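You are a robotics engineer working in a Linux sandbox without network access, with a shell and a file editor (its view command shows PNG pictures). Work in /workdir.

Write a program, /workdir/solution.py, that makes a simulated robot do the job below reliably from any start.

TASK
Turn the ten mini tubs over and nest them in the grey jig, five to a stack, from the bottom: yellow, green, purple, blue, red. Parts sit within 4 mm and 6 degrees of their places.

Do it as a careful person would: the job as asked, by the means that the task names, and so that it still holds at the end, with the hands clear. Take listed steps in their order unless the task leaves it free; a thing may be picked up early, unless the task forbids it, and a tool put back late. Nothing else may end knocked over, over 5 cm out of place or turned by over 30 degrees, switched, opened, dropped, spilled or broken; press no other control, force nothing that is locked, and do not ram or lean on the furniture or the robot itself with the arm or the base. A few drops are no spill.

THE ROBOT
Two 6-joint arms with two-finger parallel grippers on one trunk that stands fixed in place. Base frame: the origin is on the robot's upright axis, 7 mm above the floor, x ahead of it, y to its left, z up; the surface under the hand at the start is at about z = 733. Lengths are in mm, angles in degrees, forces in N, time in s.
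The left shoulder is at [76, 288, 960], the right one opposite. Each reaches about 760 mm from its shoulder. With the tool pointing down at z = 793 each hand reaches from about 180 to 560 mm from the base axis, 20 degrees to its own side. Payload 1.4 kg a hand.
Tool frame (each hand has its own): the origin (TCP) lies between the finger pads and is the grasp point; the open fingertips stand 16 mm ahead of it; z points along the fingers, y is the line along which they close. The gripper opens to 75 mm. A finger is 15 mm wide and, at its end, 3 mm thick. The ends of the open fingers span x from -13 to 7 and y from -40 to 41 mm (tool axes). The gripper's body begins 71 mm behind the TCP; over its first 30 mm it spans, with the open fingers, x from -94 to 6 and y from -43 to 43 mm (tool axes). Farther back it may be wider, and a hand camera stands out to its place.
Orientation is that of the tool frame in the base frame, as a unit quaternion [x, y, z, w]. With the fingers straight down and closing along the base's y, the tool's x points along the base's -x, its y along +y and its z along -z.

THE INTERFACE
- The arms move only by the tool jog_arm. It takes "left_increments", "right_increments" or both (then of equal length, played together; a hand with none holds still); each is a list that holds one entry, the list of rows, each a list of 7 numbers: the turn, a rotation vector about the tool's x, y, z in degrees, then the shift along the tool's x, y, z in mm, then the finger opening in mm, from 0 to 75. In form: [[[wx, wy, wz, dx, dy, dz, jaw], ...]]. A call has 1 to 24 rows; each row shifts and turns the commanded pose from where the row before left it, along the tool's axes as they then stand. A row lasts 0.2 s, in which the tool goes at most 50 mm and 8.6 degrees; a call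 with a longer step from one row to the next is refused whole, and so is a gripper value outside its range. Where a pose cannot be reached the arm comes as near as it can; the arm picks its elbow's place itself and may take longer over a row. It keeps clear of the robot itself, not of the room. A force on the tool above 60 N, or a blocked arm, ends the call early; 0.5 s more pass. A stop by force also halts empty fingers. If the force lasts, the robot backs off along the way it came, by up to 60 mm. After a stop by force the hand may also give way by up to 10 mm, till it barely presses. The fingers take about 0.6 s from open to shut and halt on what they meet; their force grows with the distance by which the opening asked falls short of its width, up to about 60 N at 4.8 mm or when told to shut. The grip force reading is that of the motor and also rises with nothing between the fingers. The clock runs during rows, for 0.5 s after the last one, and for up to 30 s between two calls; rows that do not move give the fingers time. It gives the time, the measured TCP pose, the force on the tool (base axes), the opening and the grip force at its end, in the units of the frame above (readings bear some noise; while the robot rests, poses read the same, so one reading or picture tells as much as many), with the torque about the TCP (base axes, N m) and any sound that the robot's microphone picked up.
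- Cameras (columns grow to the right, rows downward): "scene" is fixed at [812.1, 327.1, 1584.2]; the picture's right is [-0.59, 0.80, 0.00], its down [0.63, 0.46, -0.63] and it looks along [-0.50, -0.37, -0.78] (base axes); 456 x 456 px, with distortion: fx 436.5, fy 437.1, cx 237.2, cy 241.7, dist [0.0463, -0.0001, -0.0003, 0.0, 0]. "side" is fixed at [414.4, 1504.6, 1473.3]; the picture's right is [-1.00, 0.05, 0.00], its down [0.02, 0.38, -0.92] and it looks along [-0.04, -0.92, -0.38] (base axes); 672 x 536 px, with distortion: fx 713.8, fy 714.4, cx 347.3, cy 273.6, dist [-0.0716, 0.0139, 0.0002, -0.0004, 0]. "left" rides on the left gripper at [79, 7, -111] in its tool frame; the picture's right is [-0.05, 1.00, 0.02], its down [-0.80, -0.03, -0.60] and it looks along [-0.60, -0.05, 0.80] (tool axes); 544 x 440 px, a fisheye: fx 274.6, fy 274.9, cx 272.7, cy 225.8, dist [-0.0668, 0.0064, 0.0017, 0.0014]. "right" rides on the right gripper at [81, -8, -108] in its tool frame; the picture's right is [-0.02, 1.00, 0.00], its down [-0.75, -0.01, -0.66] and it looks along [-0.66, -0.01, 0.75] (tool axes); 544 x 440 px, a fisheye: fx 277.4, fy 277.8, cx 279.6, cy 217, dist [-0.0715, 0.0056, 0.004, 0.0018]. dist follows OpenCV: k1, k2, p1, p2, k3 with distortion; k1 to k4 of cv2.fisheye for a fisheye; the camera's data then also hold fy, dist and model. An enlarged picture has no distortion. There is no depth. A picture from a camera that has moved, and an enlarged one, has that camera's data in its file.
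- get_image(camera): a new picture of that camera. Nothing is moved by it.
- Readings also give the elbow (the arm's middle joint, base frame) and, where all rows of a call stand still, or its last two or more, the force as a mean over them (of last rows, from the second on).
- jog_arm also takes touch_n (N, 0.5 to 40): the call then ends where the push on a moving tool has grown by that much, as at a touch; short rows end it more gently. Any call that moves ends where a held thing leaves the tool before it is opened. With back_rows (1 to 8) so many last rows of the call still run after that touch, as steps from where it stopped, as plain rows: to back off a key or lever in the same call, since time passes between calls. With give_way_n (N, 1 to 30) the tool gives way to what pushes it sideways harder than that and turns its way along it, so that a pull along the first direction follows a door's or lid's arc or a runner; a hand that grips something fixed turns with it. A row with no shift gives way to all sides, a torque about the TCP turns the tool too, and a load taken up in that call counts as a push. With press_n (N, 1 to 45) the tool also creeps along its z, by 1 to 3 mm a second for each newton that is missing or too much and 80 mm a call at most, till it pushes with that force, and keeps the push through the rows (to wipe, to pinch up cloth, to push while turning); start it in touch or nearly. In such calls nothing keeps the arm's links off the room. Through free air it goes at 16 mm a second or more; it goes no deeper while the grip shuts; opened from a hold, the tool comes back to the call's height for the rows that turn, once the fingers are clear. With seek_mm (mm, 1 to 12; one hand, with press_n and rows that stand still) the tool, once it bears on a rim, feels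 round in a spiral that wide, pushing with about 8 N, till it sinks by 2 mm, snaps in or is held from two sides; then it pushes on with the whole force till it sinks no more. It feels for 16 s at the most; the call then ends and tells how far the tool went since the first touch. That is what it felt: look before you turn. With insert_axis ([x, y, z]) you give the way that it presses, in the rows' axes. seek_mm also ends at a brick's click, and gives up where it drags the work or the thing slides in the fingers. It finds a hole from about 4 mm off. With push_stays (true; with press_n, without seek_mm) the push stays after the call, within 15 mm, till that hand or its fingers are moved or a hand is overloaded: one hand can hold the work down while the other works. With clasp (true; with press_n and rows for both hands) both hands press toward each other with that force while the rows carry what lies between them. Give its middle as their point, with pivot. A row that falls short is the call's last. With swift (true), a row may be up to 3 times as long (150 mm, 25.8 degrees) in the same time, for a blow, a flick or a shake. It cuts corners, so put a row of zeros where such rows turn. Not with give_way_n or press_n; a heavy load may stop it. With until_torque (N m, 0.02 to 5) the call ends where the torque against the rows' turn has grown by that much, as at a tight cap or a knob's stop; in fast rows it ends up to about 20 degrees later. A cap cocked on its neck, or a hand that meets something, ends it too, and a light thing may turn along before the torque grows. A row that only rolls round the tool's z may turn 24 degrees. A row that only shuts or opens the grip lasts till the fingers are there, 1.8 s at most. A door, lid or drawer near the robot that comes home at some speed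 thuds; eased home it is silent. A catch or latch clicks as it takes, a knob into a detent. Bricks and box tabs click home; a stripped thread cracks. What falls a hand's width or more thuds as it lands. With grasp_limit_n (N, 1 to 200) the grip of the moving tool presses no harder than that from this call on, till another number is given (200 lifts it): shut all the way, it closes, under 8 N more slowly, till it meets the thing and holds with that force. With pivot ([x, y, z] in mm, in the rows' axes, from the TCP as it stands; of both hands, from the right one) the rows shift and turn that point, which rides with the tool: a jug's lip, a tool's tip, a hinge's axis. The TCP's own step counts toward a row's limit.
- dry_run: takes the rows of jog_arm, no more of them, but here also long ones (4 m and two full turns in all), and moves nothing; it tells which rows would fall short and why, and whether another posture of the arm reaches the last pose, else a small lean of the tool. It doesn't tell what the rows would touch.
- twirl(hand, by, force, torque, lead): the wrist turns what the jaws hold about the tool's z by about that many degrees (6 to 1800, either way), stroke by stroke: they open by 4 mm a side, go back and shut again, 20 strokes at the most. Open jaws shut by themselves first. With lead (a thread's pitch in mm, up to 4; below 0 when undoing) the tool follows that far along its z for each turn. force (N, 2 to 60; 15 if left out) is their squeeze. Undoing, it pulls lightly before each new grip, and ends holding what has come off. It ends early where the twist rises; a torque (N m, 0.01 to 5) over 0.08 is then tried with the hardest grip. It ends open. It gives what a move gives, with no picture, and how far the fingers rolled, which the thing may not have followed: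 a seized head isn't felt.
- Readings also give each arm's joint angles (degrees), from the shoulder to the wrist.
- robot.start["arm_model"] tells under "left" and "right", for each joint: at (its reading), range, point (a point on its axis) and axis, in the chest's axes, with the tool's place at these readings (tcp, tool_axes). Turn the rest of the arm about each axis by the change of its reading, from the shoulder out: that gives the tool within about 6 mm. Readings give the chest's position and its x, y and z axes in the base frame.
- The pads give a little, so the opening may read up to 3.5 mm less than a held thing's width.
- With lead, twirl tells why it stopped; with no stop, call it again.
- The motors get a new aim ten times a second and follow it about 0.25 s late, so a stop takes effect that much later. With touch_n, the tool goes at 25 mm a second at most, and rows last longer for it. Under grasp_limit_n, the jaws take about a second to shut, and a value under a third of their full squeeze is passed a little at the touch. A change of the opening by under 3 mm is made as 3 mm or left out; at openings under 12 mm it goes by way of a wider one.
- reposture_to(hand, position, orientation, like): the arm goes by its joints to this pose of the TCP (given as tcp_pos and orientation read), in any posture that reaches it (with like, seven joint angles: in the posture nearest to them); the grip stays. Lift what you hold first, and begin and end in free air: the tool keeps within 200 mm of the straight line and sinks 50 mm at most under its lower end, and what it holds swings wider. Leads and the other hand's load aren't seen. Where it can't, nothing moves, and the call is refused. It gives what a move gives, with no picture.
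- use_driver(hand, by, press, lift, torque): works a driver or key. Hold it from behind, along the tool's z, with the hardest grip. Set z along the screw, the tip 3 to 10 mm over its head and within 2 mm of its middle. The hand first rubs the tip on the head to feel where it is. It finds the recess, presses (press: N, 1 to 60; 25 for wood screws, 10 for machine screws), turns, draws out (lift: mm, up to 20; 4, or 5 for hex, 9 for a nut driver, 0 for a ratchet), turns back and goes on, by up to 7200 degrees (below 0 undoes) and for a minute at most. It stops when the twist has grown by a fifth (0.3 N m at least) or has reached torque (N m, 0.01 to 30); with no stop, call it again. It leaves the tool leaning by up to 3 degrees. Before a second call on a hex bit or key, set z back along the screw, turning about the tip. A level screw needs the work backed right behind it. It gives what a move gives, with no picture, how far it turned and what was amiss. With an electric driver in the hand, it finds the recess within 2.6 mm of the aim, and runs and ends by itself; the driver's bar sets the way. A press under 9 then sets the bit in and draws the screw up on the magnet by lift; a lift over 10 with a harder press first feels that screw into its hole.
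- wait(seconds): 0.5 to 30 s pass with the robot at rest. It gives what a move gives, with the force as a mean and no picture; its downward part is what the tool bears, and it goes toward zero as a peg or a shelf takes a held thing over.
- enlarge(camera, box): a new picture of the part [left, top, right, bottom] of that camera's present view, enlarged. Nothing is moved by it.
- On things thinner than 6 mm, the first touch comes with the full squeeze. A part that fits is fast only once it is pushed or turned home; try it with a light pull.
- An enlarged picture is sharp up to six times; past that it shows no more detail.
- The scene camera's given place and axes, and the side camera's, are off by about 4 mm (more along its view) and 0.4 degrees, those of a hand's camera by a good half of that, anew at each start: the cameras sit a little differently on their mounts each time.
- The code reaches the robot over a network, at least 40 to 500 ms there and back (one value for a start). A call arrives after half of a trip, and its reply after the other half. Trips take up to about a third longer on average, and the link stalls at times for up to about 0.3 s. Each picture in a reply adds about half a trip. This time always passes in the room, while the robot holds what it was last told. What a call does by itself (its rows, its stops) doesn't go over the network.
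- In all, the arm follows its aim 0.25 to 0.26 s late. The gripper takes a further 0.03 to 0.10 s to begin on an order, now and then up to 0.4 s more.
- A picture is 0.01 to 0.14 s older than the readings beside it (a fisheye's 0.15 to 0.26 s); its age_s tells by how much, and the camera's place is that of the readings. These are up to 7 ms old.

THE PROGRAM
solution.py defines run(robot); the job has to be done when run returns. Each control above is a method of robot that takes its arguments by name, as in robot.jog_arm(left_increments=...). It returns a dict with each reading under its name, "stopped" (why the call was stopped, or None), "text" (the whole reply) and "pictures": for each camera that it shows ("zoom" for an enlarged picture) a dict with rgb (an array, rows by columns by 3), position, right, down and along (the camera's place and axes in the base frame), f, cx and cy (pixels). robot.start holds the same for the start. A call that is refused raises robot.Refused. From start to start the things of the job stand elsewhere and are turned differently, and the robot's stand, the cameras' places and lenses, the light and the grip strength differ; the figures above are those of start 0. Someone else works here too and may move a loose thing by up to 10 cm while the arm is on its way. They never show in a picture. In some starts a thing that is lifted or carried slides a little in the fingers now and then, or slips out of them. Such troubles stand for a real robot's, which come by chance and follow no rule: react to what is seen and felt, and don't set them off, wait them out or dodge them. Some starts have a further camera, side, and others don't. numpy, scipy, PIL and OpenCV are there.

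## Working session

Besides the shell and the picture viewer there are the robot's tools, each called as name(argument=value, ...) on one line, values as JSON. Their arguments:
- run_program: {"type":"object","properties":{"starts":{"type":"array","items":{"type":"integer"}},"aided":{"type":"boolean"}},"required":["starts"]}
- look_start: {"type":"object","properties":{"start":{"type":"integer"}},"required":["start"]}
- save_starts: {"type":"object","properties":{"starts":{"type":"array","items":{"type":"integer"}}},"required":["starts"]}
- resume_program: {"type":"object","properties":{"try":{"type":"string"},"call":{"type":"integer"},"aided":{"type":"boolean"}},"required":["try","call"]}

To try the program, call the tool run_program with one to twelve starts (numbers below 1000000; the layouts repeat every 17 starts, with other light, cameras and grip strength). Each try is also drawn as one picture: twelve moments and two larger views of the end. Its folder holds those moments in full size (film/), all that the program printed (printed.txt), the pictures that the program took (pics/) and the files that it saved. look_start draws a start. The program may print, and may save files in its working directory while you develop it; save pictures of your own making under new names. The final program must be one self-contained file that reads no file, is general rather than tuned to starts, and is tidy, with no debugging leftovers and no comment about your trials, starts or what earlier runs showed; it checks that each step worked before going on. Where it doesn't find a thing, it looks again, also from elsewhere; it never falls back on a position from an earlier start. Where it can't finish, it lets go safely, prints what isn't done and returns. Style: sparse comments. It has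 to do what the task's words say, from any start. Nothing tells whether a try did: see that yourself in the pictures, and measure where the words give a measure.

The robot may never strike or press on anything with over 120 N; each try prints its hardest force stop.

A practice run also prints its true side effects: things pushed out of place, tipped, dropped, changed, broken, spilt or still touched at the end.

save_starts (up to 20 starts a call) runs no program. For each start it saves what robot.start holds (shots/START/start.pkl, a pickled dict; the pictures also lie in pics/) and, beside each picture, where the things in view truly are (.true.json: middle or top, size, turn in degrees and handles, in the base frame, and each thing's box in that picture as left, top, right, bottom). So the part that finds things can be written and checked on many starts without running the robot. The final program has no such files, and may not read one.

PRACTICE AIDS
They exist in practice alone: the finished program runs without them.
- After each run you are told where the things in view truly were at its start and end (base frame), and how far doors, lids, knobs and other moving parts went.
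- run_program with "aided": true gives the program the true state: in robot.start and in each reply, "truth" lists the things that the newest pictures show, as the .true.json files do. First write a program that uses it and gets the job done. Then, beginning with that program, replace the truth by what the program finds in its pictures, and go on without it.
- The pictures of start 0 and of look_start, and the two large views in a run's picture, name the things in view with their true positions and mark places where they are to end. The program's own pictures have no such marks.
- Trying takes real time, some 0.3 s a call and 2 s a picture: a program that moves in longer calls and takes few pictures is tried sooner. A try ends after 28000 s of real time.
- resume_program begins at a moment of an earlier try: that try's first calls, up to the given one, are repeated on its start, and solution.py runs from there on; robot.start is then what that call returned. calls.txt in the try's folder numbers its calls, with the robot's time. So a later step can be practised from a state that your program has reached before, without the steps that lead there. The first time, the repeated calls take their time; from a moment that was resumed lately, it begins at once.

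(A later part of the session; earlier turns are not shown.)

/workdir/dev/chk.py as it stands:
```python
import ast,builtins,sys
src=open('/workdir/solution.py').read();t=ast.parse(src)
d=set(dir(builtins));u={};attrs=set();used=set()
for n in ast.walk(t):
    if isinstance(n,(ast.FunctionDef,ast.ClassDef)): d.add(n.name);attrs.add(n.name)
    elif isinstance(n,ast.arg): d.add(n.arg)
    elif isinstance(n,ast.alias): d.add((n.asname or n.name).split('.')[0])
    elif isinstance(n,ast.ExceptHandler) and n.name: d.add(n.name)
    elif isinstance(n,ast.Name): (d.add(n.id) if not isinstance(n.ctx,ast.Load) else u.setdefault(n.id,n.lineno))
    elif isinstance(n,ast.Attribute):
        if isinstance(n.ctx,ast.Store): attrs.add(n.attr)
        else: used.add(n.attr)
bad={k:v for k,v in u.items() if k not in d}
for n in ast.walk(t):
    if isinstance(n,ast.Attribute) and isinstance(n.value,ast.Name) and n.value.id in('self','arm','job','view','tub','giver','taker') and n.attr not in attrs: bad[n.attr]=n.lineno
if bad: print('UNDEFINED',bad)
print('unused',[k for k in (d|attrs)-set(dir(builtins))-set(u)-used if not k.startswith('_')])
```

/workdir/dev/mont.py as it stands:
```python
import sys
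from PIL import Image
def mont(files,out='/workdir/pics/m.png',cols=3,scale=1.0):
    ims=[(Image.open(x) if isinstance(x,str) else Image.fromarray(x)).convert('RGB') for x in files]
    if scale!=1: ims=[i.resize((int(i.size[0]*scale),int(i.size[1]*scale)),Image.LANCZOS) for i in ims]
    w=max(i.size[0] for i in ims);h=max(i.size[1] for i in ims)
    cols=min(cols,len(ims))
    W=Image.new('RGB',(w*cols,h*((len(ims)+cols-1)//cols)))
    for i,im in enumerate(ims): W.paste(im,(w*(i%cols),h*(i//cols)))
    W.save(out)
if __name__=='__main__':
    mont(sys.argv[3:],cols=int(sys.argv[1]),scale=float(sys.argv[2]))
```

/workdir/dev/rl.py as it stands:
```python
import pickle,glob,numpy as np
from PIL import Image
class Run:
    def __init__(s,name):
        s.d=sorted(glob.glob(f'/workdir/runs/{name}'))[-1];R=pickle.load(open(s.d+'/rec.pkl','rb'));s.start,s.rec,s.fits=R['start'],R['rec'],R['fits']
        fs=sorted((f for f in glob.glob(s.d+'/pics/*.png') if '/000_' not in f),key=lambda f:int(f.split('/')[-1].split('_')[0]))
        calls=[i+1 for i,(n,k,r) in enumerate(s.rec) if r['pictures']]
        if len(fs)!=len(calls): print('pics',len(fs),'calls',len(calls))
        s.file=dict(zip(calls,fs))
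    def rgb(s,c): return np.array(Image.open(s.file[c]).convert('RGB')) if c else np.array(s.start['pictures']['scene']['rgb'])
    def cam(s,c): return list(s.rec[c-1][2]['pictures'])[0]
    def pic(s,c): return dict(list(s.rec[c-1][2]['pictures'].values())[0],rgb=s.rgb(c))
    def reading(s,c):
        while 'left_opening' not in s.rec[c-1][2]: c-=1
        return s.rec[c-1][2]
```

```bash
cd /workdir/dev; cat > lg.sh <<'E'
#!/bin/bash
awk -v a=$2 -v b=$3 '$1>=a && $1<=b' /workdir/runs/$1/log.txt | cut -c1-150 | sed 's/  */ /g'
E
chmod +x lg.sh; ./lg.sh 016_start8 6 24; ./lg.sh 016_start2 6 20;  ./lg.sh 016_start3 35 43; ./lg.sh 016_start0 74 84; ./lg.sh 016_start5 295 304; cat > ov.py <<'E'
import sys,numpy as np,cv2
from mont import mont
from rl import Run
k=1;ims=[]
for a in sys.argv[1:]:
    if 'start' in a: R=Run(a);name=a;continue
    if a.startswith('x'): k=float(a[1:]);continue
    c=int(a);im=R.rgb(c)
    if im.shape[0]==440: im=im[:330]
    im=cv2.resize((255*(im/255)**0.75).astype(np.uint8),None,fx=k,fy=k,interpolation=cv2.INTER_CUBIC)
    for kind in ('tub','jig'):
        fs=[f for f in R.fits if f['call']==c and f['kind']==kind]
        if fs:
            f=max(fs,key=lambda f:f['score'][0])
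            for x,y in np.round((f['px']+.5)*k-.5).astype(int):
                if 0<=x<im.shape[1] and 0<=y<im.shape[0]: im[y:y+1+(k>1.2),x:x+1+(k>1.2)]=(255,255,255) if kind=='tub' else (0,255,255)
    cv2.putText(im,f'{name[9:]}:{c}',(5,20),0,0.6,(255,255,0),2);ims.append(im)
mont(ims,cols=min(len(ims),max(1,int(1700/ims[0].shape[1]))))
E
python3 ov.py 016_start8 19 21 24 016_start2 47 49 52 016_start14 25 016_start3 25 016_start5 304
```

```text
 8 t42 fit approach tub 0.694 0.853 1 [11.4 -7.8 -17.9][5.0 2.7 7.4]
 10 t45 fit take tub 0.748 0.909 1 [-3.3 3.5 -0.6][0.3 -0.6 -0.1]
 10 t45 outside [-1.3 4.8 -0.7][0.3 -0.5 -0.1]
 12 t48 fit take tub 0.708 0.881 1 [0.7 0.2 -0.9][0.4 -0.0 -0.1]
 12 t48 outside [-1.0 0.8 -0.6][0.4 -0.5 0.3]
 14 t54 gripped 60.8 62.35
 15 t54 fit take tub 0.692 0.845 0.938 [-0.8 1.8 1.2][-0.5 0.4 0.5]
 15 t54 taken [1.6 1.5 -0.6][-0.4 0.8 0.6]
 16 t57 meeting [-0.8 0.4 1.0 0.4 -0.9 -0.2] 12.03
 19 t65 fit see_load tub 0.404 0.739 0.944 [-0.2 0.1 0.4][0.2 0.4 -0.2]
 19 t65 fit see_load tub 0.404 0.738 0.944 [-0.2 0.1 0.4][0.2 0.4 -0.2]
 19 t65 slid [-3.2 0.4 2.6][0.5 -0.9 0.2]
 21 t71 fit hand_over tub 0.531 0.767 0.943 [-8.9 9.7 -21.5][0.4 0.8 -10.2]
 24 t76 fit take tub 0.294 0.74 0.865 [-1.5 -0.8 2.5][-0.4 0.3 0.2]
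 24 t76 fit take tub 0.294 0.741 0.865 [-1.5 -0.9 2.5][-0.4 0.3 0.2]
 24 t76 TROUBLE a yellow tub is not where it was expected
 8 t40 fit approach tub 0.639 0.738 1 [4.6 4.6 -10.7][1.7 0.7 1.4]
 10 t43 fit take tub 0.595 0.729 1 [-1.8 1.2 -0.8][-0.1 0.2 0.3]
 10 t43 outside [-3.1 2.0 1.5][-0.6 -0.1 -0.8]
 12 t48 gripped 62 63.88
 13 t48 fit take tub 0.501 0.691 0.907 [2.8 3.1 1.5][-0.4 2.3 0.3]
 13 t48 taken [4.6 1.9 0.7][-0.3 2.4 0.0]
 14 t50 meeting [0.2 0.1 0.6 -0.0 -1.1 0.0] 16
 16 t55 fit see_load tub 0.386 0.617 0.919 [0.2 -0.5 2.0][0.1 3.8 -0.2]
 16 t55 fit see_load tub 0.416 0.697 0.929 [-1.6 0.5 9.4][-0.2 10.3 -0.3]
 16 t55 slid [-1.6 0.5 9.4][-0.2 10.3 -0.3]
 18 t60 fit hand_over tub 0.454 0.597 0.959 [-8.3 17.7 -33.3][3.2 -7.1 -6.2]
 20 t64 fit take tub 0.294 0.624 0.864 [-1.8 1.0 2.8][0.1 -1.1 0.5]
 20 t64 fit take tub 0.293 0.624 0.864 [-1.7 1.0 2.8][0.1 -1.1 0.5]
 20 t64 TROUBLE a yellow tub is not where it was expected
 38 t91 fit align jig 0.517 0.656 0.901 [-4.1 -2.4 2.0][-0.4 0.1 -0.0]
 38 t91 fit align jig 0.517 0.656 0.901 [-0.0 0.0 0.0][0.0 0.0 0.0]
 38 t91 skew left [-8.5 0.1 1.2][-0.2 2.0 -0.2]
 38 t91 fit align jig 0.503 0.637 0.765 [-6.1 -1.2 4.4][-0.3 0.4 -0.3]
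 38 t91 fit align jig 0.509 0.643 0.777 [-0.2 -0.2 0.3][-0.1 0.0 -0.0]
 38 t91 skew right [-8.7 1.3 -5.3][-0.0 0.5 -7.6]
 38 t91 yellow 0.905 [624.1 185.9 768.9][0.4 -178.4 -1.1] TAKEN
 38 t91 yellow 0.765 [574.2 -332.8 764.7][174.6 -33.2 4.0] TAKEN
 38 t91 plan left -12.48 [25.3 0.0 -20.5][0.0 -27.0 0.0]
 41 t101 fit approach tub 0.729 0.864 1 [-3.1 5.7 1.9][0.6 -0.3 1.4]
 43 t105 TROUBLE something holds the left hand back
 75 t173 fit see_load tub 0.501 0.634 0.65 [-1.5 1.6 -1.2][0.6 0.1 -0.5]
 75 t173 fit offset jig 0.552 0.685 0.43 [-1.7 -1.2 0.1][-0.0 -0.2 -0.3]
 75 t173 fit offset jig 0.554 0.685 0.428 [-0.0 -0.0 0.1][-0.0 -0.0 -0.0]
 75 t173 over seat [-1.9 0.9 -1.6][0.4 -0.2 -0.2]
 78 t178 fit place jig 0.516 0.648 0.504 [1.2 -0.8 0.4][-0.1 0.9 0.3]
 78 t178 fit place jig 0.516 0.647 0.509 [0.0 -0.0 0.0][-0.0 0.0 0.0]
 78 t178 fit place tub 0.619 0.724 0.904 [0.2 -1.2 -0.0][0.1 0.1 -0.0]
 78 t178 RESULT 0 [0.2 -1.2 -0.0][0.1 0.1 -0.0]
 78 t178 ===== green
 78 t178 plan right 39.57 [2.8 0.0 -21.8][0.0 -10.0 0.0]
 81 t187 fit approach tub 0.466 0.731 1 [-4.1 3.3 12.1][0.3 -1.5 -1.0]
 82 t189 !! jog_arm ["right hand out of reach, approached as far as the arm can: row 3 (row 3: the arm would meet the robot's body; short by 7.0 mm an
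 84 t191 TROUBLE a move fell short
296 t641 fit see_load tub 0.504 0.696 0.655 [0.1 0.5 -1.6][1.7 -0.1 0.6]
296 t641 fit offset jig 0.649 0.806 0.384 [1.4 1.2 -2.9][-0.0 0.4 0.3]
296 t641 fit offset jig 0.634 0.8 0.436 [-0.1 0.0 -0.1][-0.1 0.2 0.0]
296 t641 over seat [2.4 2.6 93.8][1.6 0.9 0.6]
300 t648 fit see_load tub 0.511 0.693 0.659 [-0.0 -0.1 -0.5][0.1 -0.2 0.1]
300 t648 fit offset jig 0.6 0.756 0.475 [-0.8 -0.6 3.0][0.1 -0.6 -0.3]
300 t648 fit offset jig 0.606 0.758 0.461 [-0.1 -0.0 1.0][-0.1 -0.7 -0.0]
300 t648 over seat [-2.8 -0.7 43.0][0.3 -2.0 0.6]
304 t656 fit place jig 0.592 0.732 0.408 [1.7 -1.4 0.3][0.5 -1.0 -0.0]
304 t656 fit place jig 0.589 0.728 0.42 [0.0 -0.0 0.3][0.0 -0.3 0.0]
304 t656 fit place tub 0.636 0.788 0.789 [-4.5 -2.3 -3.7][0.2 -5.1 0.1]
304 t656 RESULT 3 [-4.5 -2.3 -3.7][0.2 -5.1 0.1]
304 t656 TROUBLE a blue tub did not sink into its seat
```

View /workdir/pics/m.png

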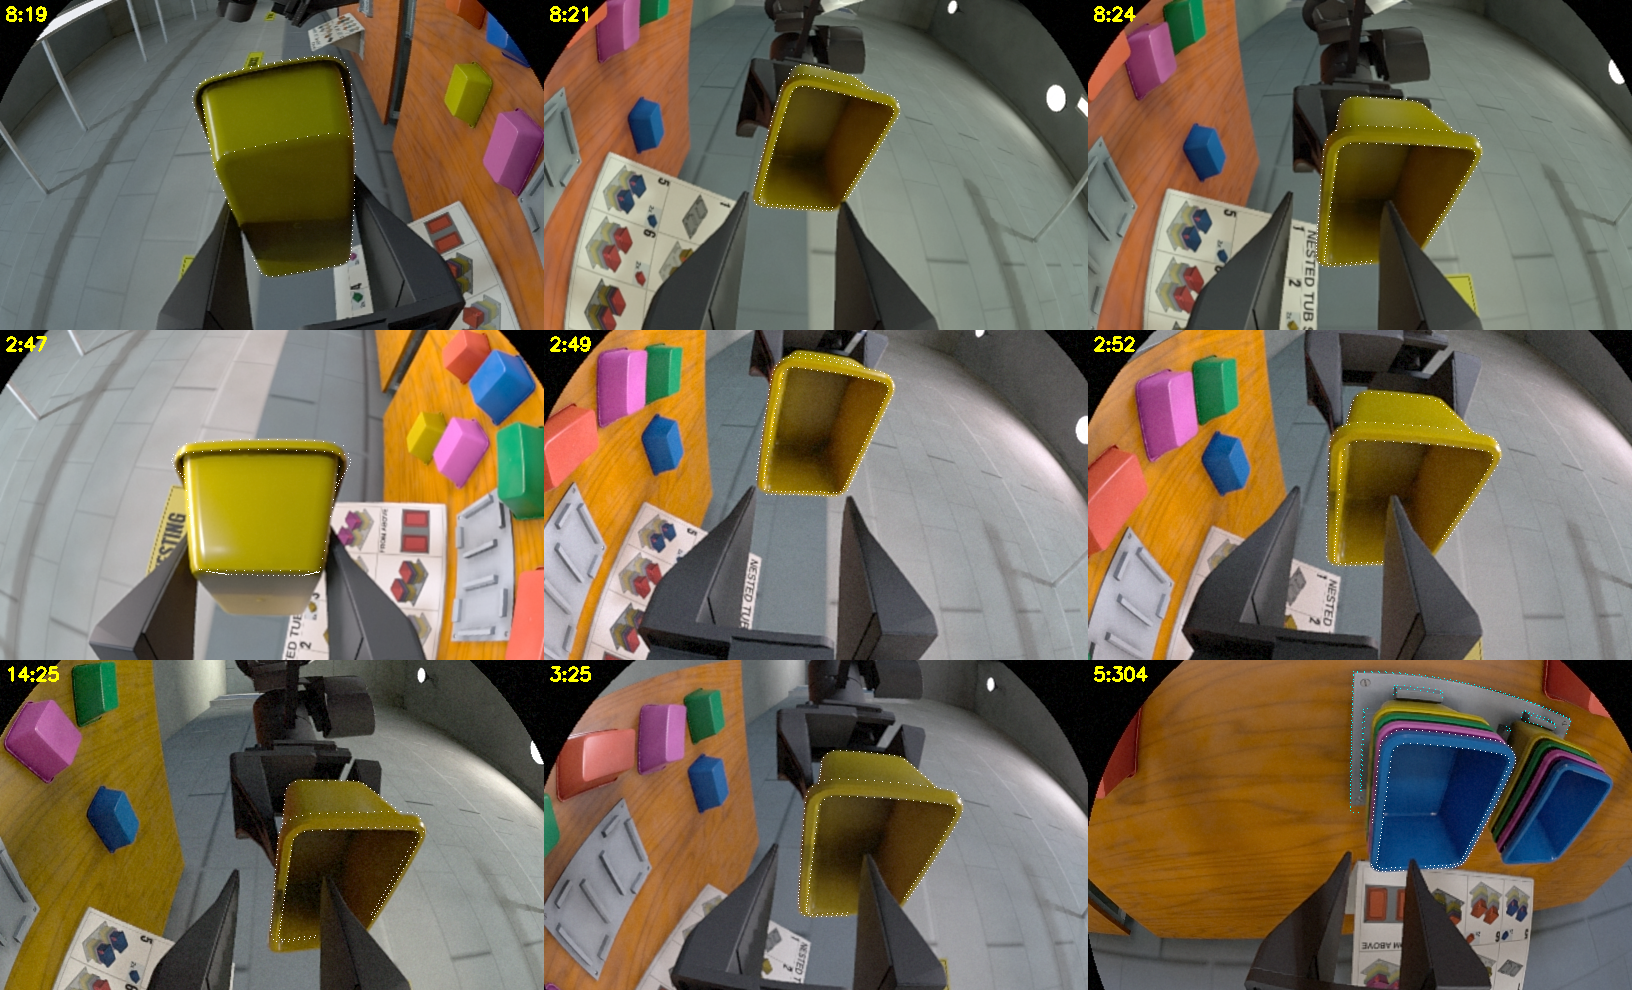

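```bash
cd /workdir/dev && ls && wc -l src/* && cat build.sh && cat src/00_head.py src/10_geom.py src/20_shape.py
```

```text
base0.py
build.sh
chk.py
dv.py
kin0.py
lg.sh
load.py
mont.py
mot0.py
ov.py
rl.py
sm.sh
src
t1.py
t10.py
t11.py
t12.py
t13.py
t14.py
t15.py
t16.py
t2.py
t3.py
t4.py
t5.py
t6.py
t7.py
t8.py
t9.py
tail.py
v_geom.py
v_shape.py
v_view.py
x1.py
   40 src/00_head.py
   51 src/10_geom.py
   88 src/20_shape.py
  188 src/30_view.py
   50 src/35_find.py
  179 src/40_arm.py
  199 src/45_bench.py
  294 src/50_job.py
 1089 total
#!/bin/bash
cd /workdir/dev
if [ "$1" = final ]; then cat src/*.py > ../solution.py; else cat src/*.py $2 tail.py > ../solution.py; fi
python3 -m py_compile ../solution.py && wc -l ../solution.py; rm -rf ../__pycache__
python3 chk.py
"""Turn ten mini tubs over and nest them in the jig.

One hand takes a tub by its base and holds it out; the other takes it by the rim and sets it in the
jig. Each step is guided and checked by fitting models of the tubs and the jig to the pictures.
"""

from collections import namedtuple
from contextlib import suppress
from copy import copy
from functools import cached_property
from itertools import cycle, product

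import cv2
import numpy as np
from scipy.ndimage import gaussian_filter1d, maximum_filter1d
from scipy.optimize import minimize
from scipy.spatial import ConvexHull
from scipy.spatial.transform import Rotation

ORDER = ("yellow", "green", "purple", "blue", "red")
HUES = {"yellow": 128, "green": 208, "purple": -32, "blue": -96, "red": 28}

# Half sizes in mm at scale 1. A tub's frame is at its middle, x along it, z toward its opening.
TUB = np.array([65.0, 43.0, 28.0])
BASE = np.array([50.0, 28.7])
DRAFT = 10.0
PLATE = np.array([75.4, 114.8, 5.5])
POCKET_Y = 63.7
NEST_STEP = 12.0

TIP = 16.0
OPEN = 75.0
GRIP_FORCE = 18
JOINTS = [0, 1, 3, 4, 5, 6]
SQUARE = np.array([0.0, 0, 90, 90, 90, 0])  # the posture in which all joint axes lie along the base's
TRAIL = np.array([0.35, 1.3, 1.0, 1.05, 1.0, 0.75])  # degrees by which friction keeps each joint behind its aim
TABLE_Z = 735.0
PIXEL_OFFSET = 0.5
TRIALS = np.random.default_rng(0).normal(size=(1500, 6))

inv, norm = np.linalg.inv, np.linalg.norm
UP = np.array([0.0, 0.0, 1.0])


def rot(degrees):
    return cv2.Rodrigues(np.radians(np.asarray(degrees, float)))[0]


def rotvec(R):
    return np.degrees(Rotation.from_matrix(R).as_rotvec())


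def pose(R=np.eye(3), p=(0, 0, 0)):
    T = np.eye(4)
    T[:3, :3], T[:3, 3] = R, p
    return T


def shift(x=0.0, y=0.0, z=0.0):
    return pose(p=(x, y, z))


def turn(x=0.0, y=0.0, z=0.0):
    return pose(rot([x, y, z]))


def hinge(point, degrees):
    R = rot(degrees)
    return pose(R, point - R @ point)


def apply(T, points):
    return np.asarray(points, float) @ T[:3, :3].T + T[:3, 3]


def unit(v):
    return v / (norm(v, axis=-1, keepdims=True) + 1e-12)


def gap(A, B):
    """Distance in mm and angle in degrees between two poses."""
    return norm(A[:3, 3] - B[:3, 3]), norm(rotvec(A[:3, :3].T @ B[:3, :3]))


def blend(A, B, share):
    return pose(A[:3, :3] @ rot(share * rotvec(A[:3, :3].T @ B[:3, :3])), A[:3, 3] + share * (B[:3, 3] - A[:3, 3]))


def alike(T, other):
    """A tub looks the same after a half turn; of its two poses, the one nearer to the other."""
    return T if T[:3, 0] @ other[:3, 0] > 0 else T @ turn(z=180)


class Shape:
    """Convex solids, with points along their edges and the two face normals at each point."""

    def __init__(self, solids, lines=(), spacing=4.0):
        self.solids = [np.asarray(v, float) for v in solids]
        faces, edges = [], list(lines)
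        for vertices in self.solids:
            hull = ConvexHull(vertices)
            faces.append(np.unique(hull.equations.round(4), axis=0))
            for i, j in ((i, j) for i, row in enumerate(hull.neighbors) for j in row if j > i):
                n1, n2 = hull.equations[i, :3], hull.equations[j, :3]
                if n1 @ n2 < 0.9999:
                    a, b = vertices[np.intersect1d(hull.simplices[i], hull.simplices[j])]
                    edges.append((a, b, n1, n2))
        self.planes = np.array([np.resize(planes, (max(map(len, faces)), 4)) for planes in faces])
        rows = []
        for a, b, n1, n2 in edges:
            count = max(1, round(norm(b - a) / spacing))
            for t in (np.arange(count) + 0.5) / count:
                rows.append(np.r_[a + t * (b - a), unit(b - a), n1, n2, norm(b - a) / count])
        rows = np.array(rows)
        self.points, self.tangents, self.n1, self.n2 = np.split(rows[:, :12], 4, axis=1)
        self.lengths = rows[:, 12]
        self.crease = (self.n1 * self.n2).sum(1) < 0.75

    def crossed(self, eye, points, end=1.0, margin=-0.3):
        """Which rays from the eye through the points meet a solid before `end` times their length."""
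        rate = self.planes[..., :3] @ (points - eye).T + 1e-9
        t = (margin - self.planes @ np.r_[eye, 1])[..., None] / rate
        enter = np.where(rate < 0, t, 0).max(1, initial=0)
        return (enter < np.where(rate > 0, t, end).min(1, initial=end)).any(0)

    def distance(self, points):
        """Roughly how far the points lie outside the shape."""
        return (self.planes[..., :3] @ points.T + self.planes[..., 3:]).max(1).min(0)

    def facing(self, eye):
        """For each edge point, how many of its two faces are turned to the eye."""
        return sum(np.einsum("nk,nk->n", eye - self.points, normals) > 0 for normals in (self.n1, self.n2))

    def edges_from(self, eye, stride=1):
        """Indices of the edge points that show from the eye."""
        faces = self.facing(eye)
        seen = np.flatnonzero((faces == 1) | (self.crease & (faces == 2)))[::stride]
        return seen[~self.crossed(eye, self.points[seen])]


def ring(a, b, radius, z):
    """Corner points of a rounded rectangle with half sides a and b."""
    points = []
    for k, (sx, sy) in enumerate(((1, 1), (-1, 1), (-1, -1), (1, -1))):
        for t in np.radians(90 * k + np.array([0, 30, 60, 90])):
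            points.append([sx * (a - radius) + radius * np.cos(t), sy * (b - radius) + radius * np.sin(t), z])
    return np.array(points)


def box(x, y, z):
    return np.array([[i, j, k] for i in x for j in y for k in z], float)


def tub_shape(scale):
    a, b, h = TUB
    body = np.r_[ring(*BASE, 8.5, -h), ring(a - 5.0, b - 4.4, 7.7, h - 1)]
    rim = np.r_[ring(a, b, 12.5, h - 5.6), ring(a - 1.2, b - 1.2, 11.3, h)]
    mouth = ring(a - 5.7, b - 5.7, 7, h - 0.01) * scale
    shape = Shape([body * scale, rim * scale], [(p, q, UP, UP * 1e-3) for p, q in zip(mouth, np.roll(mouth, -1, 0))])
    shape.crease &= shape.points[:, 2] < (h - 0.005) * scale  # the rim's top is rounded
    return shape


def jig_shape(scale):
    """The jig's frame is in the middle of the plate's top, x along the pockets."""
    a, b, thickness = PLATE
    section = ((0, 0), (4.7, 11.7), (12.2, 11.7), (12.2, 0))
    solids = [box((-a, a), (-b, b), (-thickness, 0))]
    for y, side in product((-POCKET_Y, POCKET_Y), (-1, 1)):
        solids.append([(end, y + side * (29.9 + u), z) for u, z in section for end in (-40.8, 40.8)])
        solids.append([(side * (52.1 + u), y + end, z) for u, z in section for end in (-18.9, 18.9)])
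    return Shape([np.array(s) * scale for s in solids], spacing=6.0)


def finger_shape(opening):
    """Both fingers and the gripper's body, in the tool frame."""
    finger = [(x, y, TIP) for x in (-7, 7) for y in (0, 3)] + [(x, y, -60) for x in (-62, 7) for y in (0, 28)]
    fingers = [[(x, side * (opening / 2 + y), z) for x, y, z in finger] for side in (-1, 1)]
    return Shape(fingers + [box((-94, 7), (-45, 45), (-100, -60))], spacing=100)
```

```bash
cd /workdir/dev && cat src/30_view.py src/35_find.py src/40_arm.py
```

```text
class View:
    """A picture with its camera's model and pose, and the known solids that hide parts of it."""

    def __init__(self, camera, reply):
        self.camera, picture = camera, reply["pictures"][camera]
        axes = np.column_stack([picture[k] for k in ("right", "down", "along")])
        self.T = pose(Rotation.from_matrix(axes).as_matrix(), picture["position"])
        self.focal = np.array([picture["f"], picture.get("fy", picture["f"])])
        self.centre = np.array([picture["cx"], picture["cy"]]) - PIXEL_OFFSET
        self.dist = np.array(picture.get("dist", np.zeros(5)), float)
        self.fisheye = picture.get("model") == "fisheye"
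        self.rgb = np.asarray(picture["rgb"])
        self.blockers = []
        r, g, b = cv2.split(cv2.GaussianBlur(self.rgb.astype(np.float32), (0, 0), 0.8))
        total = r + g + b + 40
        u, v = r - (g + b) / 2, 0.866 * (g - b)
        self.chroma = np.hypot(u, v)
        self.saturation = self.chroma / (np.maximum(np.maximum(r, g), b) + 8)
        # The hue circle is stretched from red to yellow, where tubs and wood have to be told apart.
        self.hue = np.interp(np.degrees(np.arctan2(v, u)), (-180, -5, 65, 180), (-120, 0, 160, 240)).astype(np.float32)
        self.light = total - 40
        tint = 18 * np.clip(3 * self.saturation - 0.4, 0, 1) * self.chroma / (self.chroma + 12)
        angle = np.radians(self.hue)
        self.channels = [np.log(total) * 22, u / total * 45, v / total * 45, tint * np.cos(angle), tint * np.sin(angle)]
        lit = np.ones(total.shape, np.uint8)
        if self.fisheye:
            lit[:] = 0
            cv2.fillConvexPoly(lit, cv2.convexHull(cv2.findNonZero((self.light > 30).astype(np.uint8))), 1)
        self.valid = cv2.erode(lit, np.ones((7, 7), np.uint8), borderValue=0).astype(np.float32)

    def project(self, points):
        p = (np.asarray(points, float) - self.T[:3, 3]) @ self.T[:3, :3]
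        k = self.dist
        if self.fisheye:
            r = norm(p[..., :2], axis=-1, keepdims=True) + 1e-9
            t = np.minimum(np.arctan2(r, p[..., 2:]), 1.5)
            xy = p[..., :2] / r * t * (1 + k[0] * t**2 + k[1] * t**4 + k[2] * t**6 + k[3] * t**8)
        else:
            xy = p[..., :2] / np.maximum(p[..., 2:], 1)
            r2 = np.minimum((xy**2).sum(-1, keepdims=True), 1.5)
            xy = xy * (1 + k[0] * r2 + k[1] * r2**2)
        return xy * self.focal + self.centre

    def visible(self, points):
        keep = sample(self.valid, self.project(points)) > 0.99 if len(points) else np.zeros(0, bool)
        for shape, T, margin in self.blockers:
            keep &= ~shape.crossed(apply(inv(T), self.T[:3, 3]), apply(inv(T), points), margin=margin)
        return keep

    def likeness(self, hue):
        """How much each pixel looks like plastic of this hue; None stands for grey."""
        if hue is None:
            return np.clip((0.36 - self.saturation) / 0.12, 0, 1)
        width = 16 + 200 / (self.chroma + 1)
        return np.exp(-((hue_gap(self.hue, hue) / width) ** 2)) * np.clip((self.saturation - 0.2) / 0.15, 0, 1)

    def paint(self, colour):
        """A map whose mean is large only over a patch of one even hue that may be this colour."""
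        return np.exp(3j * np.radians(self.hue)) * (1 - self.likeness(None)) * (hue_gap(self.hue, HUES[colour]) < 45)

    @cached_property
    def edge_maps(self):
        """For twelve directions, how near each pixel is to an edge that runs that way."""
        dy, dx = np.gradient(np.stack(self.channels), axis=(1, 2))
        angles = np.radians(np.arange(12, dtype=np.float32) * 15)
        slopes = [norm(dx * np.cos(a) + dy * np.sin(a), axis=0) for a in angles]
        maps, kernel = [], np.ones((5, 5) if self.fisheye else (3, 3))
        for k in range(12):
            edge = np.maximum(slopes[(k + 6) % 12] - slopes[k], 0) ** 2 * self.valid
            maps.append(cv2.blur(cv2.dilate(edge / (edge + 1.0), kernel), (3, 3)))
        return np.array(maps)


def hue_gap(a, b):
    return np.abs((a - b + 180) % 360 - 180)


def sample(image, pixels):
    pixels = np.asarray(pixels, np.float32)
    flat = pixels.reshape(len(pixels), -1, 2)
    return cv2.remap(image.astype(np.float32, copy=False), flat, None, cv2.INTER_LINEAR).reshape(pixels.shape[:-1])


class Edges:
    """The picture's edges that lie across the edges of a shape at pose T."""

    def __init__(self, view, shape, T, like, reach):
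        eye = apply(inv(T), view.T[:3, 3])
        seen = shape.edges_from(eye)
        whole = shape.lengths[seen].sum() + 1e-9
        seen = seen[view.visible(apply(T, shape.points[seen]))]
        self.cover = shape.lengths[seen].sum() / whole
        self.count = len(seen)
        if self.count < 12:
            return
        local = shape.points[seen]
        outline = (shape.facing(eye)[seen] == 1) & ~shape.crossed(eye, local, np.inf)
        points = apply(T, local)
        pixels = view.project(points)
        flow = np.stack([view.project(points + 0.1 * axis) - pixels for axis in T[:3, :3].T], 1) / 0.1
        along = np.einsum("nk,nkj->nj", shape.tangents[seen], flow)
        self.weight = np.minimum(norm(along, axis=1) * shape.lengths[seen] / 5, 1)
        along = unit(along)
        across = along[:, ::-1] * [1, -1]
        slope = np.einsum("nkj,nj->nk", flow, across)
        outward = np.where((slope * (shape.n1 + shape.n2)[seen]).sum(1, keepdims=True) < 0, -1, 1)
        across, slope = across * outward, slope * outward
        self.jacobian = np.c_[slope, np.radians(np.cross(local, slope))]
        self.fine = np.hypot(0.6, 0.35 * np.median(norm(slope, axis=1)))
        self.radius = int(np.clip(np.percentile(norm(self.jacobian * reach, axis=1), 80), 4 * self.fine, 90))
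        steps = np.arange(-self.radius - 3, self.radius + 4)
        grid = pixels[:, None] + steps[:, None] * across[:, None]
        wide = [(grid + offset * along[:, None]).astype(np.float32) for offset in (-1.5, 0, 1.5)]
        profiles = np.stack([sum(sample(image, line) for line in wide) / 3 for image in [like, *view.channels]])
        change = norm(profiles[1:, :, 2:] - profiles[1:, :, :-2], axis=0)
        before, here, after = change[:, 1:-3], change[:, 2:-2], change[:, 3:-1]
        peak = (here > before) & (here >= after) & (sample(view.valid, grid)[:, 3:-3] > 0.99)
        self.offsets = steps[3:-3] + peak * 0.5 * (before - after) / np.minimum(before - 2 * here + after, -1e-6)
        self.strength = peak * here**3 / (here**3 + 2.5**3)
        inside, outside = profiles[0, :, :-6], profiles[0, :, 6:]
        self.quality = self.strength * np.where(
            outline[:, None],
            (0.25 + 0.75 * inside) * (0.4 + 0.6 * np.clip(1.5 * (inside - outside), 0, 1)),
            0.15 + 0.55 * np.maximum(inside, outside),
        )

    def nearness(self, step, sigma):
        return np.exp(-0.5 * ((self.offsets - (self.jacobian @ step)[:, None]) / sigma) ** 2)

    def support(self, values):
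        near = self.nearness(np.zeros(6), 1.3 * self.fine)
        return self.weight @ (values * near).max(1) / self.weight.sum()

    def guesses(self, spread, count):
        """The best few of many trial steps, each unlike the others."""
        trials = TRIALS * spread
        blur = max(1.0, self.radius / 12)
        field = gaussian_filter1d(maximum_filter1d(self.quality, 2 * int(blur) + 1, axis=1), blur, axis=1)
        moves = trials @ self.jacobian.T
        columns = np.clip(moves.round().astype(int) + self.radius, 0, 2 * self.radius)
        scores = field[np.arange(self.count), columns] @ self.weight
        chosen = []
        for _ in range(count):
            best = scores.argmax()
            chosen.append(trials[best])
            scores[np.abs(moves - moves[best]).mean(1) < 1.5 * blur] = -1
        return chosen

    def solve(self, drift, spread, sigmas):
        """The pose step that best lays the shape's edges on the picture's."""
        step, prior = np.zeros(6), 1 / spread**2
        for sigma in sigmas:
            pull = self.quality * self.nearness(step, sigma)
            total = pull.sum(1)
            aim = (pull * self.offsets).sum(1) / (total + 1e-9)
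            weighted = self.jacobian.T * (self.weight * total / (total + 0.25) / (2 * sigma**2))
            step = np.linalg.solve(weighted @ self.jacobian + np.diag(prior), weighted @ aim - prior * drift)
        return step


Fit = namedtuple("Fit", "T score edges cover")


def fit(view, shape, start, spread, hue, guesses=4):
    """Pose of a shape near `start`; spread gives its doubt along and about its own axes."""
    spread = np.maximum(np.array(spread, float), 0.01)
    like = view.likeness(hue).astype(np.float32)
    best = Fit(start, 0.0, 0.0, 0.0)
    first = Edges(view, shape, start, like, 2.2 * spread)
    if first.count < 12:
        return best
    for step in first.guesses(spread, guesses) + [np.zeros(6)]:
        T = start
        for share in (0.8, 0.4, 0.15, 0.0, 0.0):
            T = T @ pose(rot(step[3:]), step[:3])
            edges = Edges(view, shape, T, like, share * spread)
            if edges.count < 12:
                break
            moved = inv(start) @ T
            drift = np.r_[moved[:3, 3], rotvec(moved[:3, :3])]
            step = edges.solve(drift, spread, np.geomspace(edges.radius / 2.5, max(edges.radius / 8, edges.fine), 6))
        else:
            score = edges.support(edges.quality) * np.exp(-0.004 * ((drift / spread) ** 2).sum())
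            if score > best.score:
                best = Fit(T, score, edges.support(edges.strength), edges.cover)
    return best


def search(view, shape, stances, area, paint, count):
    """Likely poses of a shape that rests in one of these stances within area (x0, x1, y0, y1)."""
    cell, (height, width) = 72, paint.shape
    slides = np.array(list(product(np.arange(-cell / 2, cell / 2, 4), repeat=2)))

    def indices(pixels):
        moved = np.tensordot(np.c_[np.ones(len(slides)), slides], pixels, 1)
        columns, rows = (moved + 0.5).astype(np.int32).transpose(1, 0, 2)
        return rows.clip(0, height - 1) * width + columns.clip(0, width - 1)

    found = []
    for x, y in product(np.arange(area[0] + cell / 2, area[1], cell), np.arange(area[2] + cell / 2, area[3], cell)):
        middles = np.c_[slides + (x, y), np.full(len(slides), stances[0][2, 3])]
        if sample(np.abs(paint), view.project(middles)).mean() < 0.1:
            continue
        for stance in stances:
            T = shift(x, y) @ stance
            seen = shape.edges_from(apply(inv(T), view.T[:3, 3]), 3)
            points = apply(T, shape.points[seen])
            pixels, *flow = view.project(points + np.eye(3, k=-1)[:, None])
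            along = view.project(points + shape.tangents[seen] @ T[:3, :3].T) - pixels
            bins = np.round(np.degrees(np.arctan2(along[:, 1], along[:, 0])) / 15).astype(np.int32) % 12
            outline = np.array([pixels, *(flow - pixels)]).transpose(0, 2, 1)
            inner = 0.7 * outline[..., ::3] + 0.3 * outline.mean(2, keepdims=True)
            weight = norm(along, axis=1)
            scores = view.edge_maps.take(bins * paint.size + indices(outline)) @ weight / weight.sum()
            scores *= np.abs(paint.take(indices(inner)).mean(1)) ** 3
            found.append((scores.max(), shift(*slides[scores.argmax()]) @ T))
    chosen = []
    for _, T in sorted(found, key=lambda item: -item[0]):
        if all(gap(T, other)[0] > 30 or T[:3, 2] @ other[:3, 2] < 0.5 for other in chosen):
            chosen.append(T)
            if len(chosen) == count:
                break
    return chosen


def inner_hue(view, T):
    """The hue within the outline of a tub at T."""
    grid = np.linspace(-0.8, 0.8, 7)
    points = apply(T, box(grid * BASE[0], grid * BASE[1], TUB[2] * np.array([-0.8, 0, 1])))
    columns, rows = view.project(points[view.visible(points)]).round().astype(int).T
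    hues = view.hue[rows, columns][view.saturation[rows, columns] > 0.3]
    return np.median(hues) if len(hues) > 8 else None


def colour_of(hue):
    return min(HUES, key=lambda name: hue_gap(hue, HUES[name]))


class Trouble(Exception):
    """A step did not work."""


class Arm:
    """One arm: a turning base, three parallel hinges and a wrist whose last two axes meet."""

    def __init__(self, name, start):
        self.name, self.side = name, 1 if name == "left" else -1
        model = start["arm_model"][name]
        at, self.limits, points, axes = (np.array(model[key])[JOINTS] for key in ("at", "range", "point", "axis"))
        T = pose(np.array(start["chest axes"]).T, start["chest position"])
        self.points, self.axes = np.zeros((6, 3)), np.zeros((6, 3))
        for k, axis in enumerate(unit(axes)):
            self.points[k], self.axes[k] = apply(T, points[k]), (T[:3, :3] @ axis).round()
            T = T @ hinge(points[k], axis * (SQUARE[k] - at[k]))
        self.points[:, 1] = self.points[0, 1]
        self.end = pose((T[:3, :3] @ np.array(model["tool_axes"]).T).round(), apply(T, model["tcp"]))
        self.wrist = np.r_[self.points[5, :2], self.points[4, 2]]
        self.read(start)
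        self.mount = inv(self.tool) @ View(name, start).T
        self.aim, self.heading, self.jaw = self.q, np.zeros(6), OPEN
        self.load = None
        self.jig = None  # where the jig lies by this arm's readings
        self.skew = None  # from the camera's pose as read to its true one, at a lookout

    def read(self, reply):
        turned = Rotation.from_quat(reply[self.name + "_orientation"]).as_matrix()
        self.locate(pose(turned, reply[self.name + "_tcp_pos"]))
        self.opening = reply[self.name + "_opening"]

    def locate(self, tool):
        self.tool, self.q = tool, self.solve(tool)

    def forward(self, q):
        T = np.eye(4)
        for angle, point, axis in zip(q - SQUARE, self.points, self.axes):
            T = T @ hinge(point, axis * angle)
        return T @ self.end

    def solve(self, tool):
        """Joint angles for a tool pose, whatever the joints' ranges; the arm is straight if it is too far."""
        foot, shoulder, elbow, forearm_end = self.points[:4]
        wrist = apply(tool @ inv(self.end), self.wrist) - foot
        swivel = np.degrees(np.arctan2(wrist[1], wrist[0]))
        back = rot([0, 0, -swivel])
        R = back @ tool[:3, :3] @ self.end[:3, :3].T
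        pitch, lean, roll = np.degrees(np.arctan2([R[0, 2], -R[1, 2], R[1, 0]], [R[2, 2], norm(R[1, :2]), R[1, 1]]))
        target = back @ wrist + foot - shoulder - rot([0, pitch, 0]) @ (self.wrist - forearm_end)
        target, upper, fore = (complex(v[2], v[0]) for v in (target, elbow - shoulder, forearm_end - elbow))
        bend = np.arccos(np.clip((abs(target) ** 2 - abs(upper) ** 2 - abs(fore) ** 2) / abs(2 * upper * fore), -1, 1))
        second = bend - np.angle(fore / upper)
        first, second = np.degrees([np.angle(target / (upper + fore * np.exp(1j * second))), second])
        third = (pitch - first - second + 270) % 360 - 270
        return SQUARE + self.axes.sum(1) * [swivel, first, second, third, lean, roll]

    def inverse(self, tool):
        q = self.solve(tool)
        if self.slack(q) < 0:
            raise Trouble(f"a pose is out of the {self.name} hand's reach")
        return q

    def slack(self, q):
        return min(np.min(q - self.limits[:, 0]), np.min(self.limits[:, 1] - q), (q[2] - 18) / 2) - 2.5

    def ease(self, *poses):
        """Degrees left to the nearest joint end at these poses; negative if one is out of reach."""
        return min(self.slack(self.solve(T)) for T in poses)

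    def line(self, goal, start=None):
        """Joint path along a straight line of the tool."""
        start = self.tool if start is None else start
        distance, angle = gap(start, goal)
        shares = np.linspace(0, 1, int(max(distance / 10, angle / 3)) + 2)
        return [self.solve(start)] + [self.inverse(blend(start, goal, share)) for share in shares[1:]]

    def swing(self, goal, start=None):
        """Joint path on which all joints turn evenly."""
        return list(np.linspace(self.q if start is None else self.solve(start), self.inverse(goal), 16))

    def raised(self, T):
        """A pose over T that clears everything on the table, drawn in and tilted outward as far as need be."""
        out = unit((T[:3, 3] - self.points[0]) * [1, 1, 0])
        over = np.r_[T[:2, 3], max(T[2, 3], TABLE_Z + 215)]
        poses = (pose(rot(2 * k * np.cross(out, UP)) @ T[:3, :3], over - 10 * k * out) for k in range(16))
        return next((raised for raised in poses if self.ease(raised) > 3), T)

    def travel(self, goal):
        first, last = self.raised(self.tool), self.raised(goal)
        return self.swing(first) + self.swing(last, first) + self.swing(goal, last)

    def rows(self, path, speed):
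        """Rows for a joint path; each joint is aimed ahead of it by as much as it trails."""
        path = np.array(path)
        poses = [self.forward(q) for q in path]
        costs = [max(d / speed, a / 7, 1e-6) for d, a in map(gap, poses, poses[1:])]
        marks = np.r_[0, np.cumsum(costs)]
        count = int(marks[-1]) + (3 if marks[-1] > 1 else 1)
        pace = np.minimum(np.minimum(np.arange(1, count + 1), np.arange(count, 0, -1)), 3)
        lead, last, rows = self.aim - self.q, self.q, []
        for mark in np.cumsum(pace) / pace.sum() * marks[-1]:
            q = np.array([np.interp(mark, marks, angles) for angles in path.T])
            heading = np.clip(self.heading + (q - last) / 0.08, -1, 1)
            lead = lead + 0.85 * TRAIL * (heading - self.heading)
            lead += (TRAIL * heading - lead) * np.minimum(np.abs(q - last) / 30, 1)
            aim = np.clip(q + lead, self.limits[:, 0] + 0.5, self.limits[:, 1] - 0.5)
            rows += steps(self.forward(self.aim), self.forward(aim), self.jaw)
            self.aim, self.heading, last = aim, heading, q
        return rows


def steps(A, B, jaw):
    distance, angle = gap(A, B)
    count = int(max(distance / 49, angle / 8.4)) + 1
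    moves = [inv(blend(A, B, k / count)) @ blend(A, B, (k + 1) / count) for k in range(count)]
    return [np.r_[rotvec(T[:3, :3]), T[:3, 3], jaw].tolist() for T in moves]


class Rig:
    """Both arms and the cameras."""

    def __init__(self, robot):
        self.robot = robot
        self.arms = [Arm(name, robot.start) for name in ("left", "right")]

    def other(self, arm):
        return self.arms[arm is self.arms[0]]

    def jog(self, rows, **options):
        try:
            reply = self.robot.jog_arm(**{arm.name + "_increments": [part] for arm, part in rows.items()}, **options)
        except self.robot.Refused as refusal:
            self.anchor()
            raise Trouble(f"a move was refused: {refusal}") from None
        for arm in self.arms:
            arm.read(reply)
        if reply["stopped"] or "out of reach" in reply["text"]:
            short = max(np.abs(arm.aim - arm.q).max() for arm in rows)
            self.anchor()
            if reply["stopped"] or short > 5:
                raise Trouble(reply["stopped"] or "a move fell short")

    def anchor(self):
        """Make the commanded poses the measured ones, as rows count from the commanded pose."""
        for arm in self.arms:
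            arm.aim, arm.heading = arm.q, np.zeros(6)
            with suppress(self.robot.Refused):
                self.robot.reposture_to(
                    hand=arm.name,
                    position=arm.tool[:3, 3].tolist(),
                    orientation=Rotation.from_matrix(arm.tool[:3, :3]).as_quat().tolist(),
                    like=np.insert(arm.q, 2, 0).tolist(),
                )

    def follow(self, paths, speed=36.0, rest=3):
        rows = {arm: arm.rows(path, speed) for arm, path in paths.items()}
        count = max(map(len, rows.values())) + rest
        for arm, part in rows.items():
            part += [[0.0] * 6 + [arm.jaw]] * (count - len(part))
        for first in range(0, count, 24):
            self.jog({arm: part[first : first + 24] for arm, part in rows.items()})

    def go(self, arm, goal, speed=14.0, within=np.inf):
        """Go straight to a pose, and make up for what is left beyond `within` mm."""
        for attempt in range(3):
            self.follow({arm: arm.line(goal)}, speed)
            if max(gap(arm.tool, goal)) < within:
                return
            if gap(arm.tool, goal)[0] > (9 if attempt else 18):
                raise Trouble(f"something holds the {arm.name} hand back")

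    def grip(self, arm, opening):
        arm.jaw = float(opening)
        self.jog({arm: [[0.0] * 6 + [arm.jaw]] * 3}, grasp_limit_n=GRIP_FORCE)

    def look(self, camera):
        return View(camera, self.robot.get_image(camera=camera))
```

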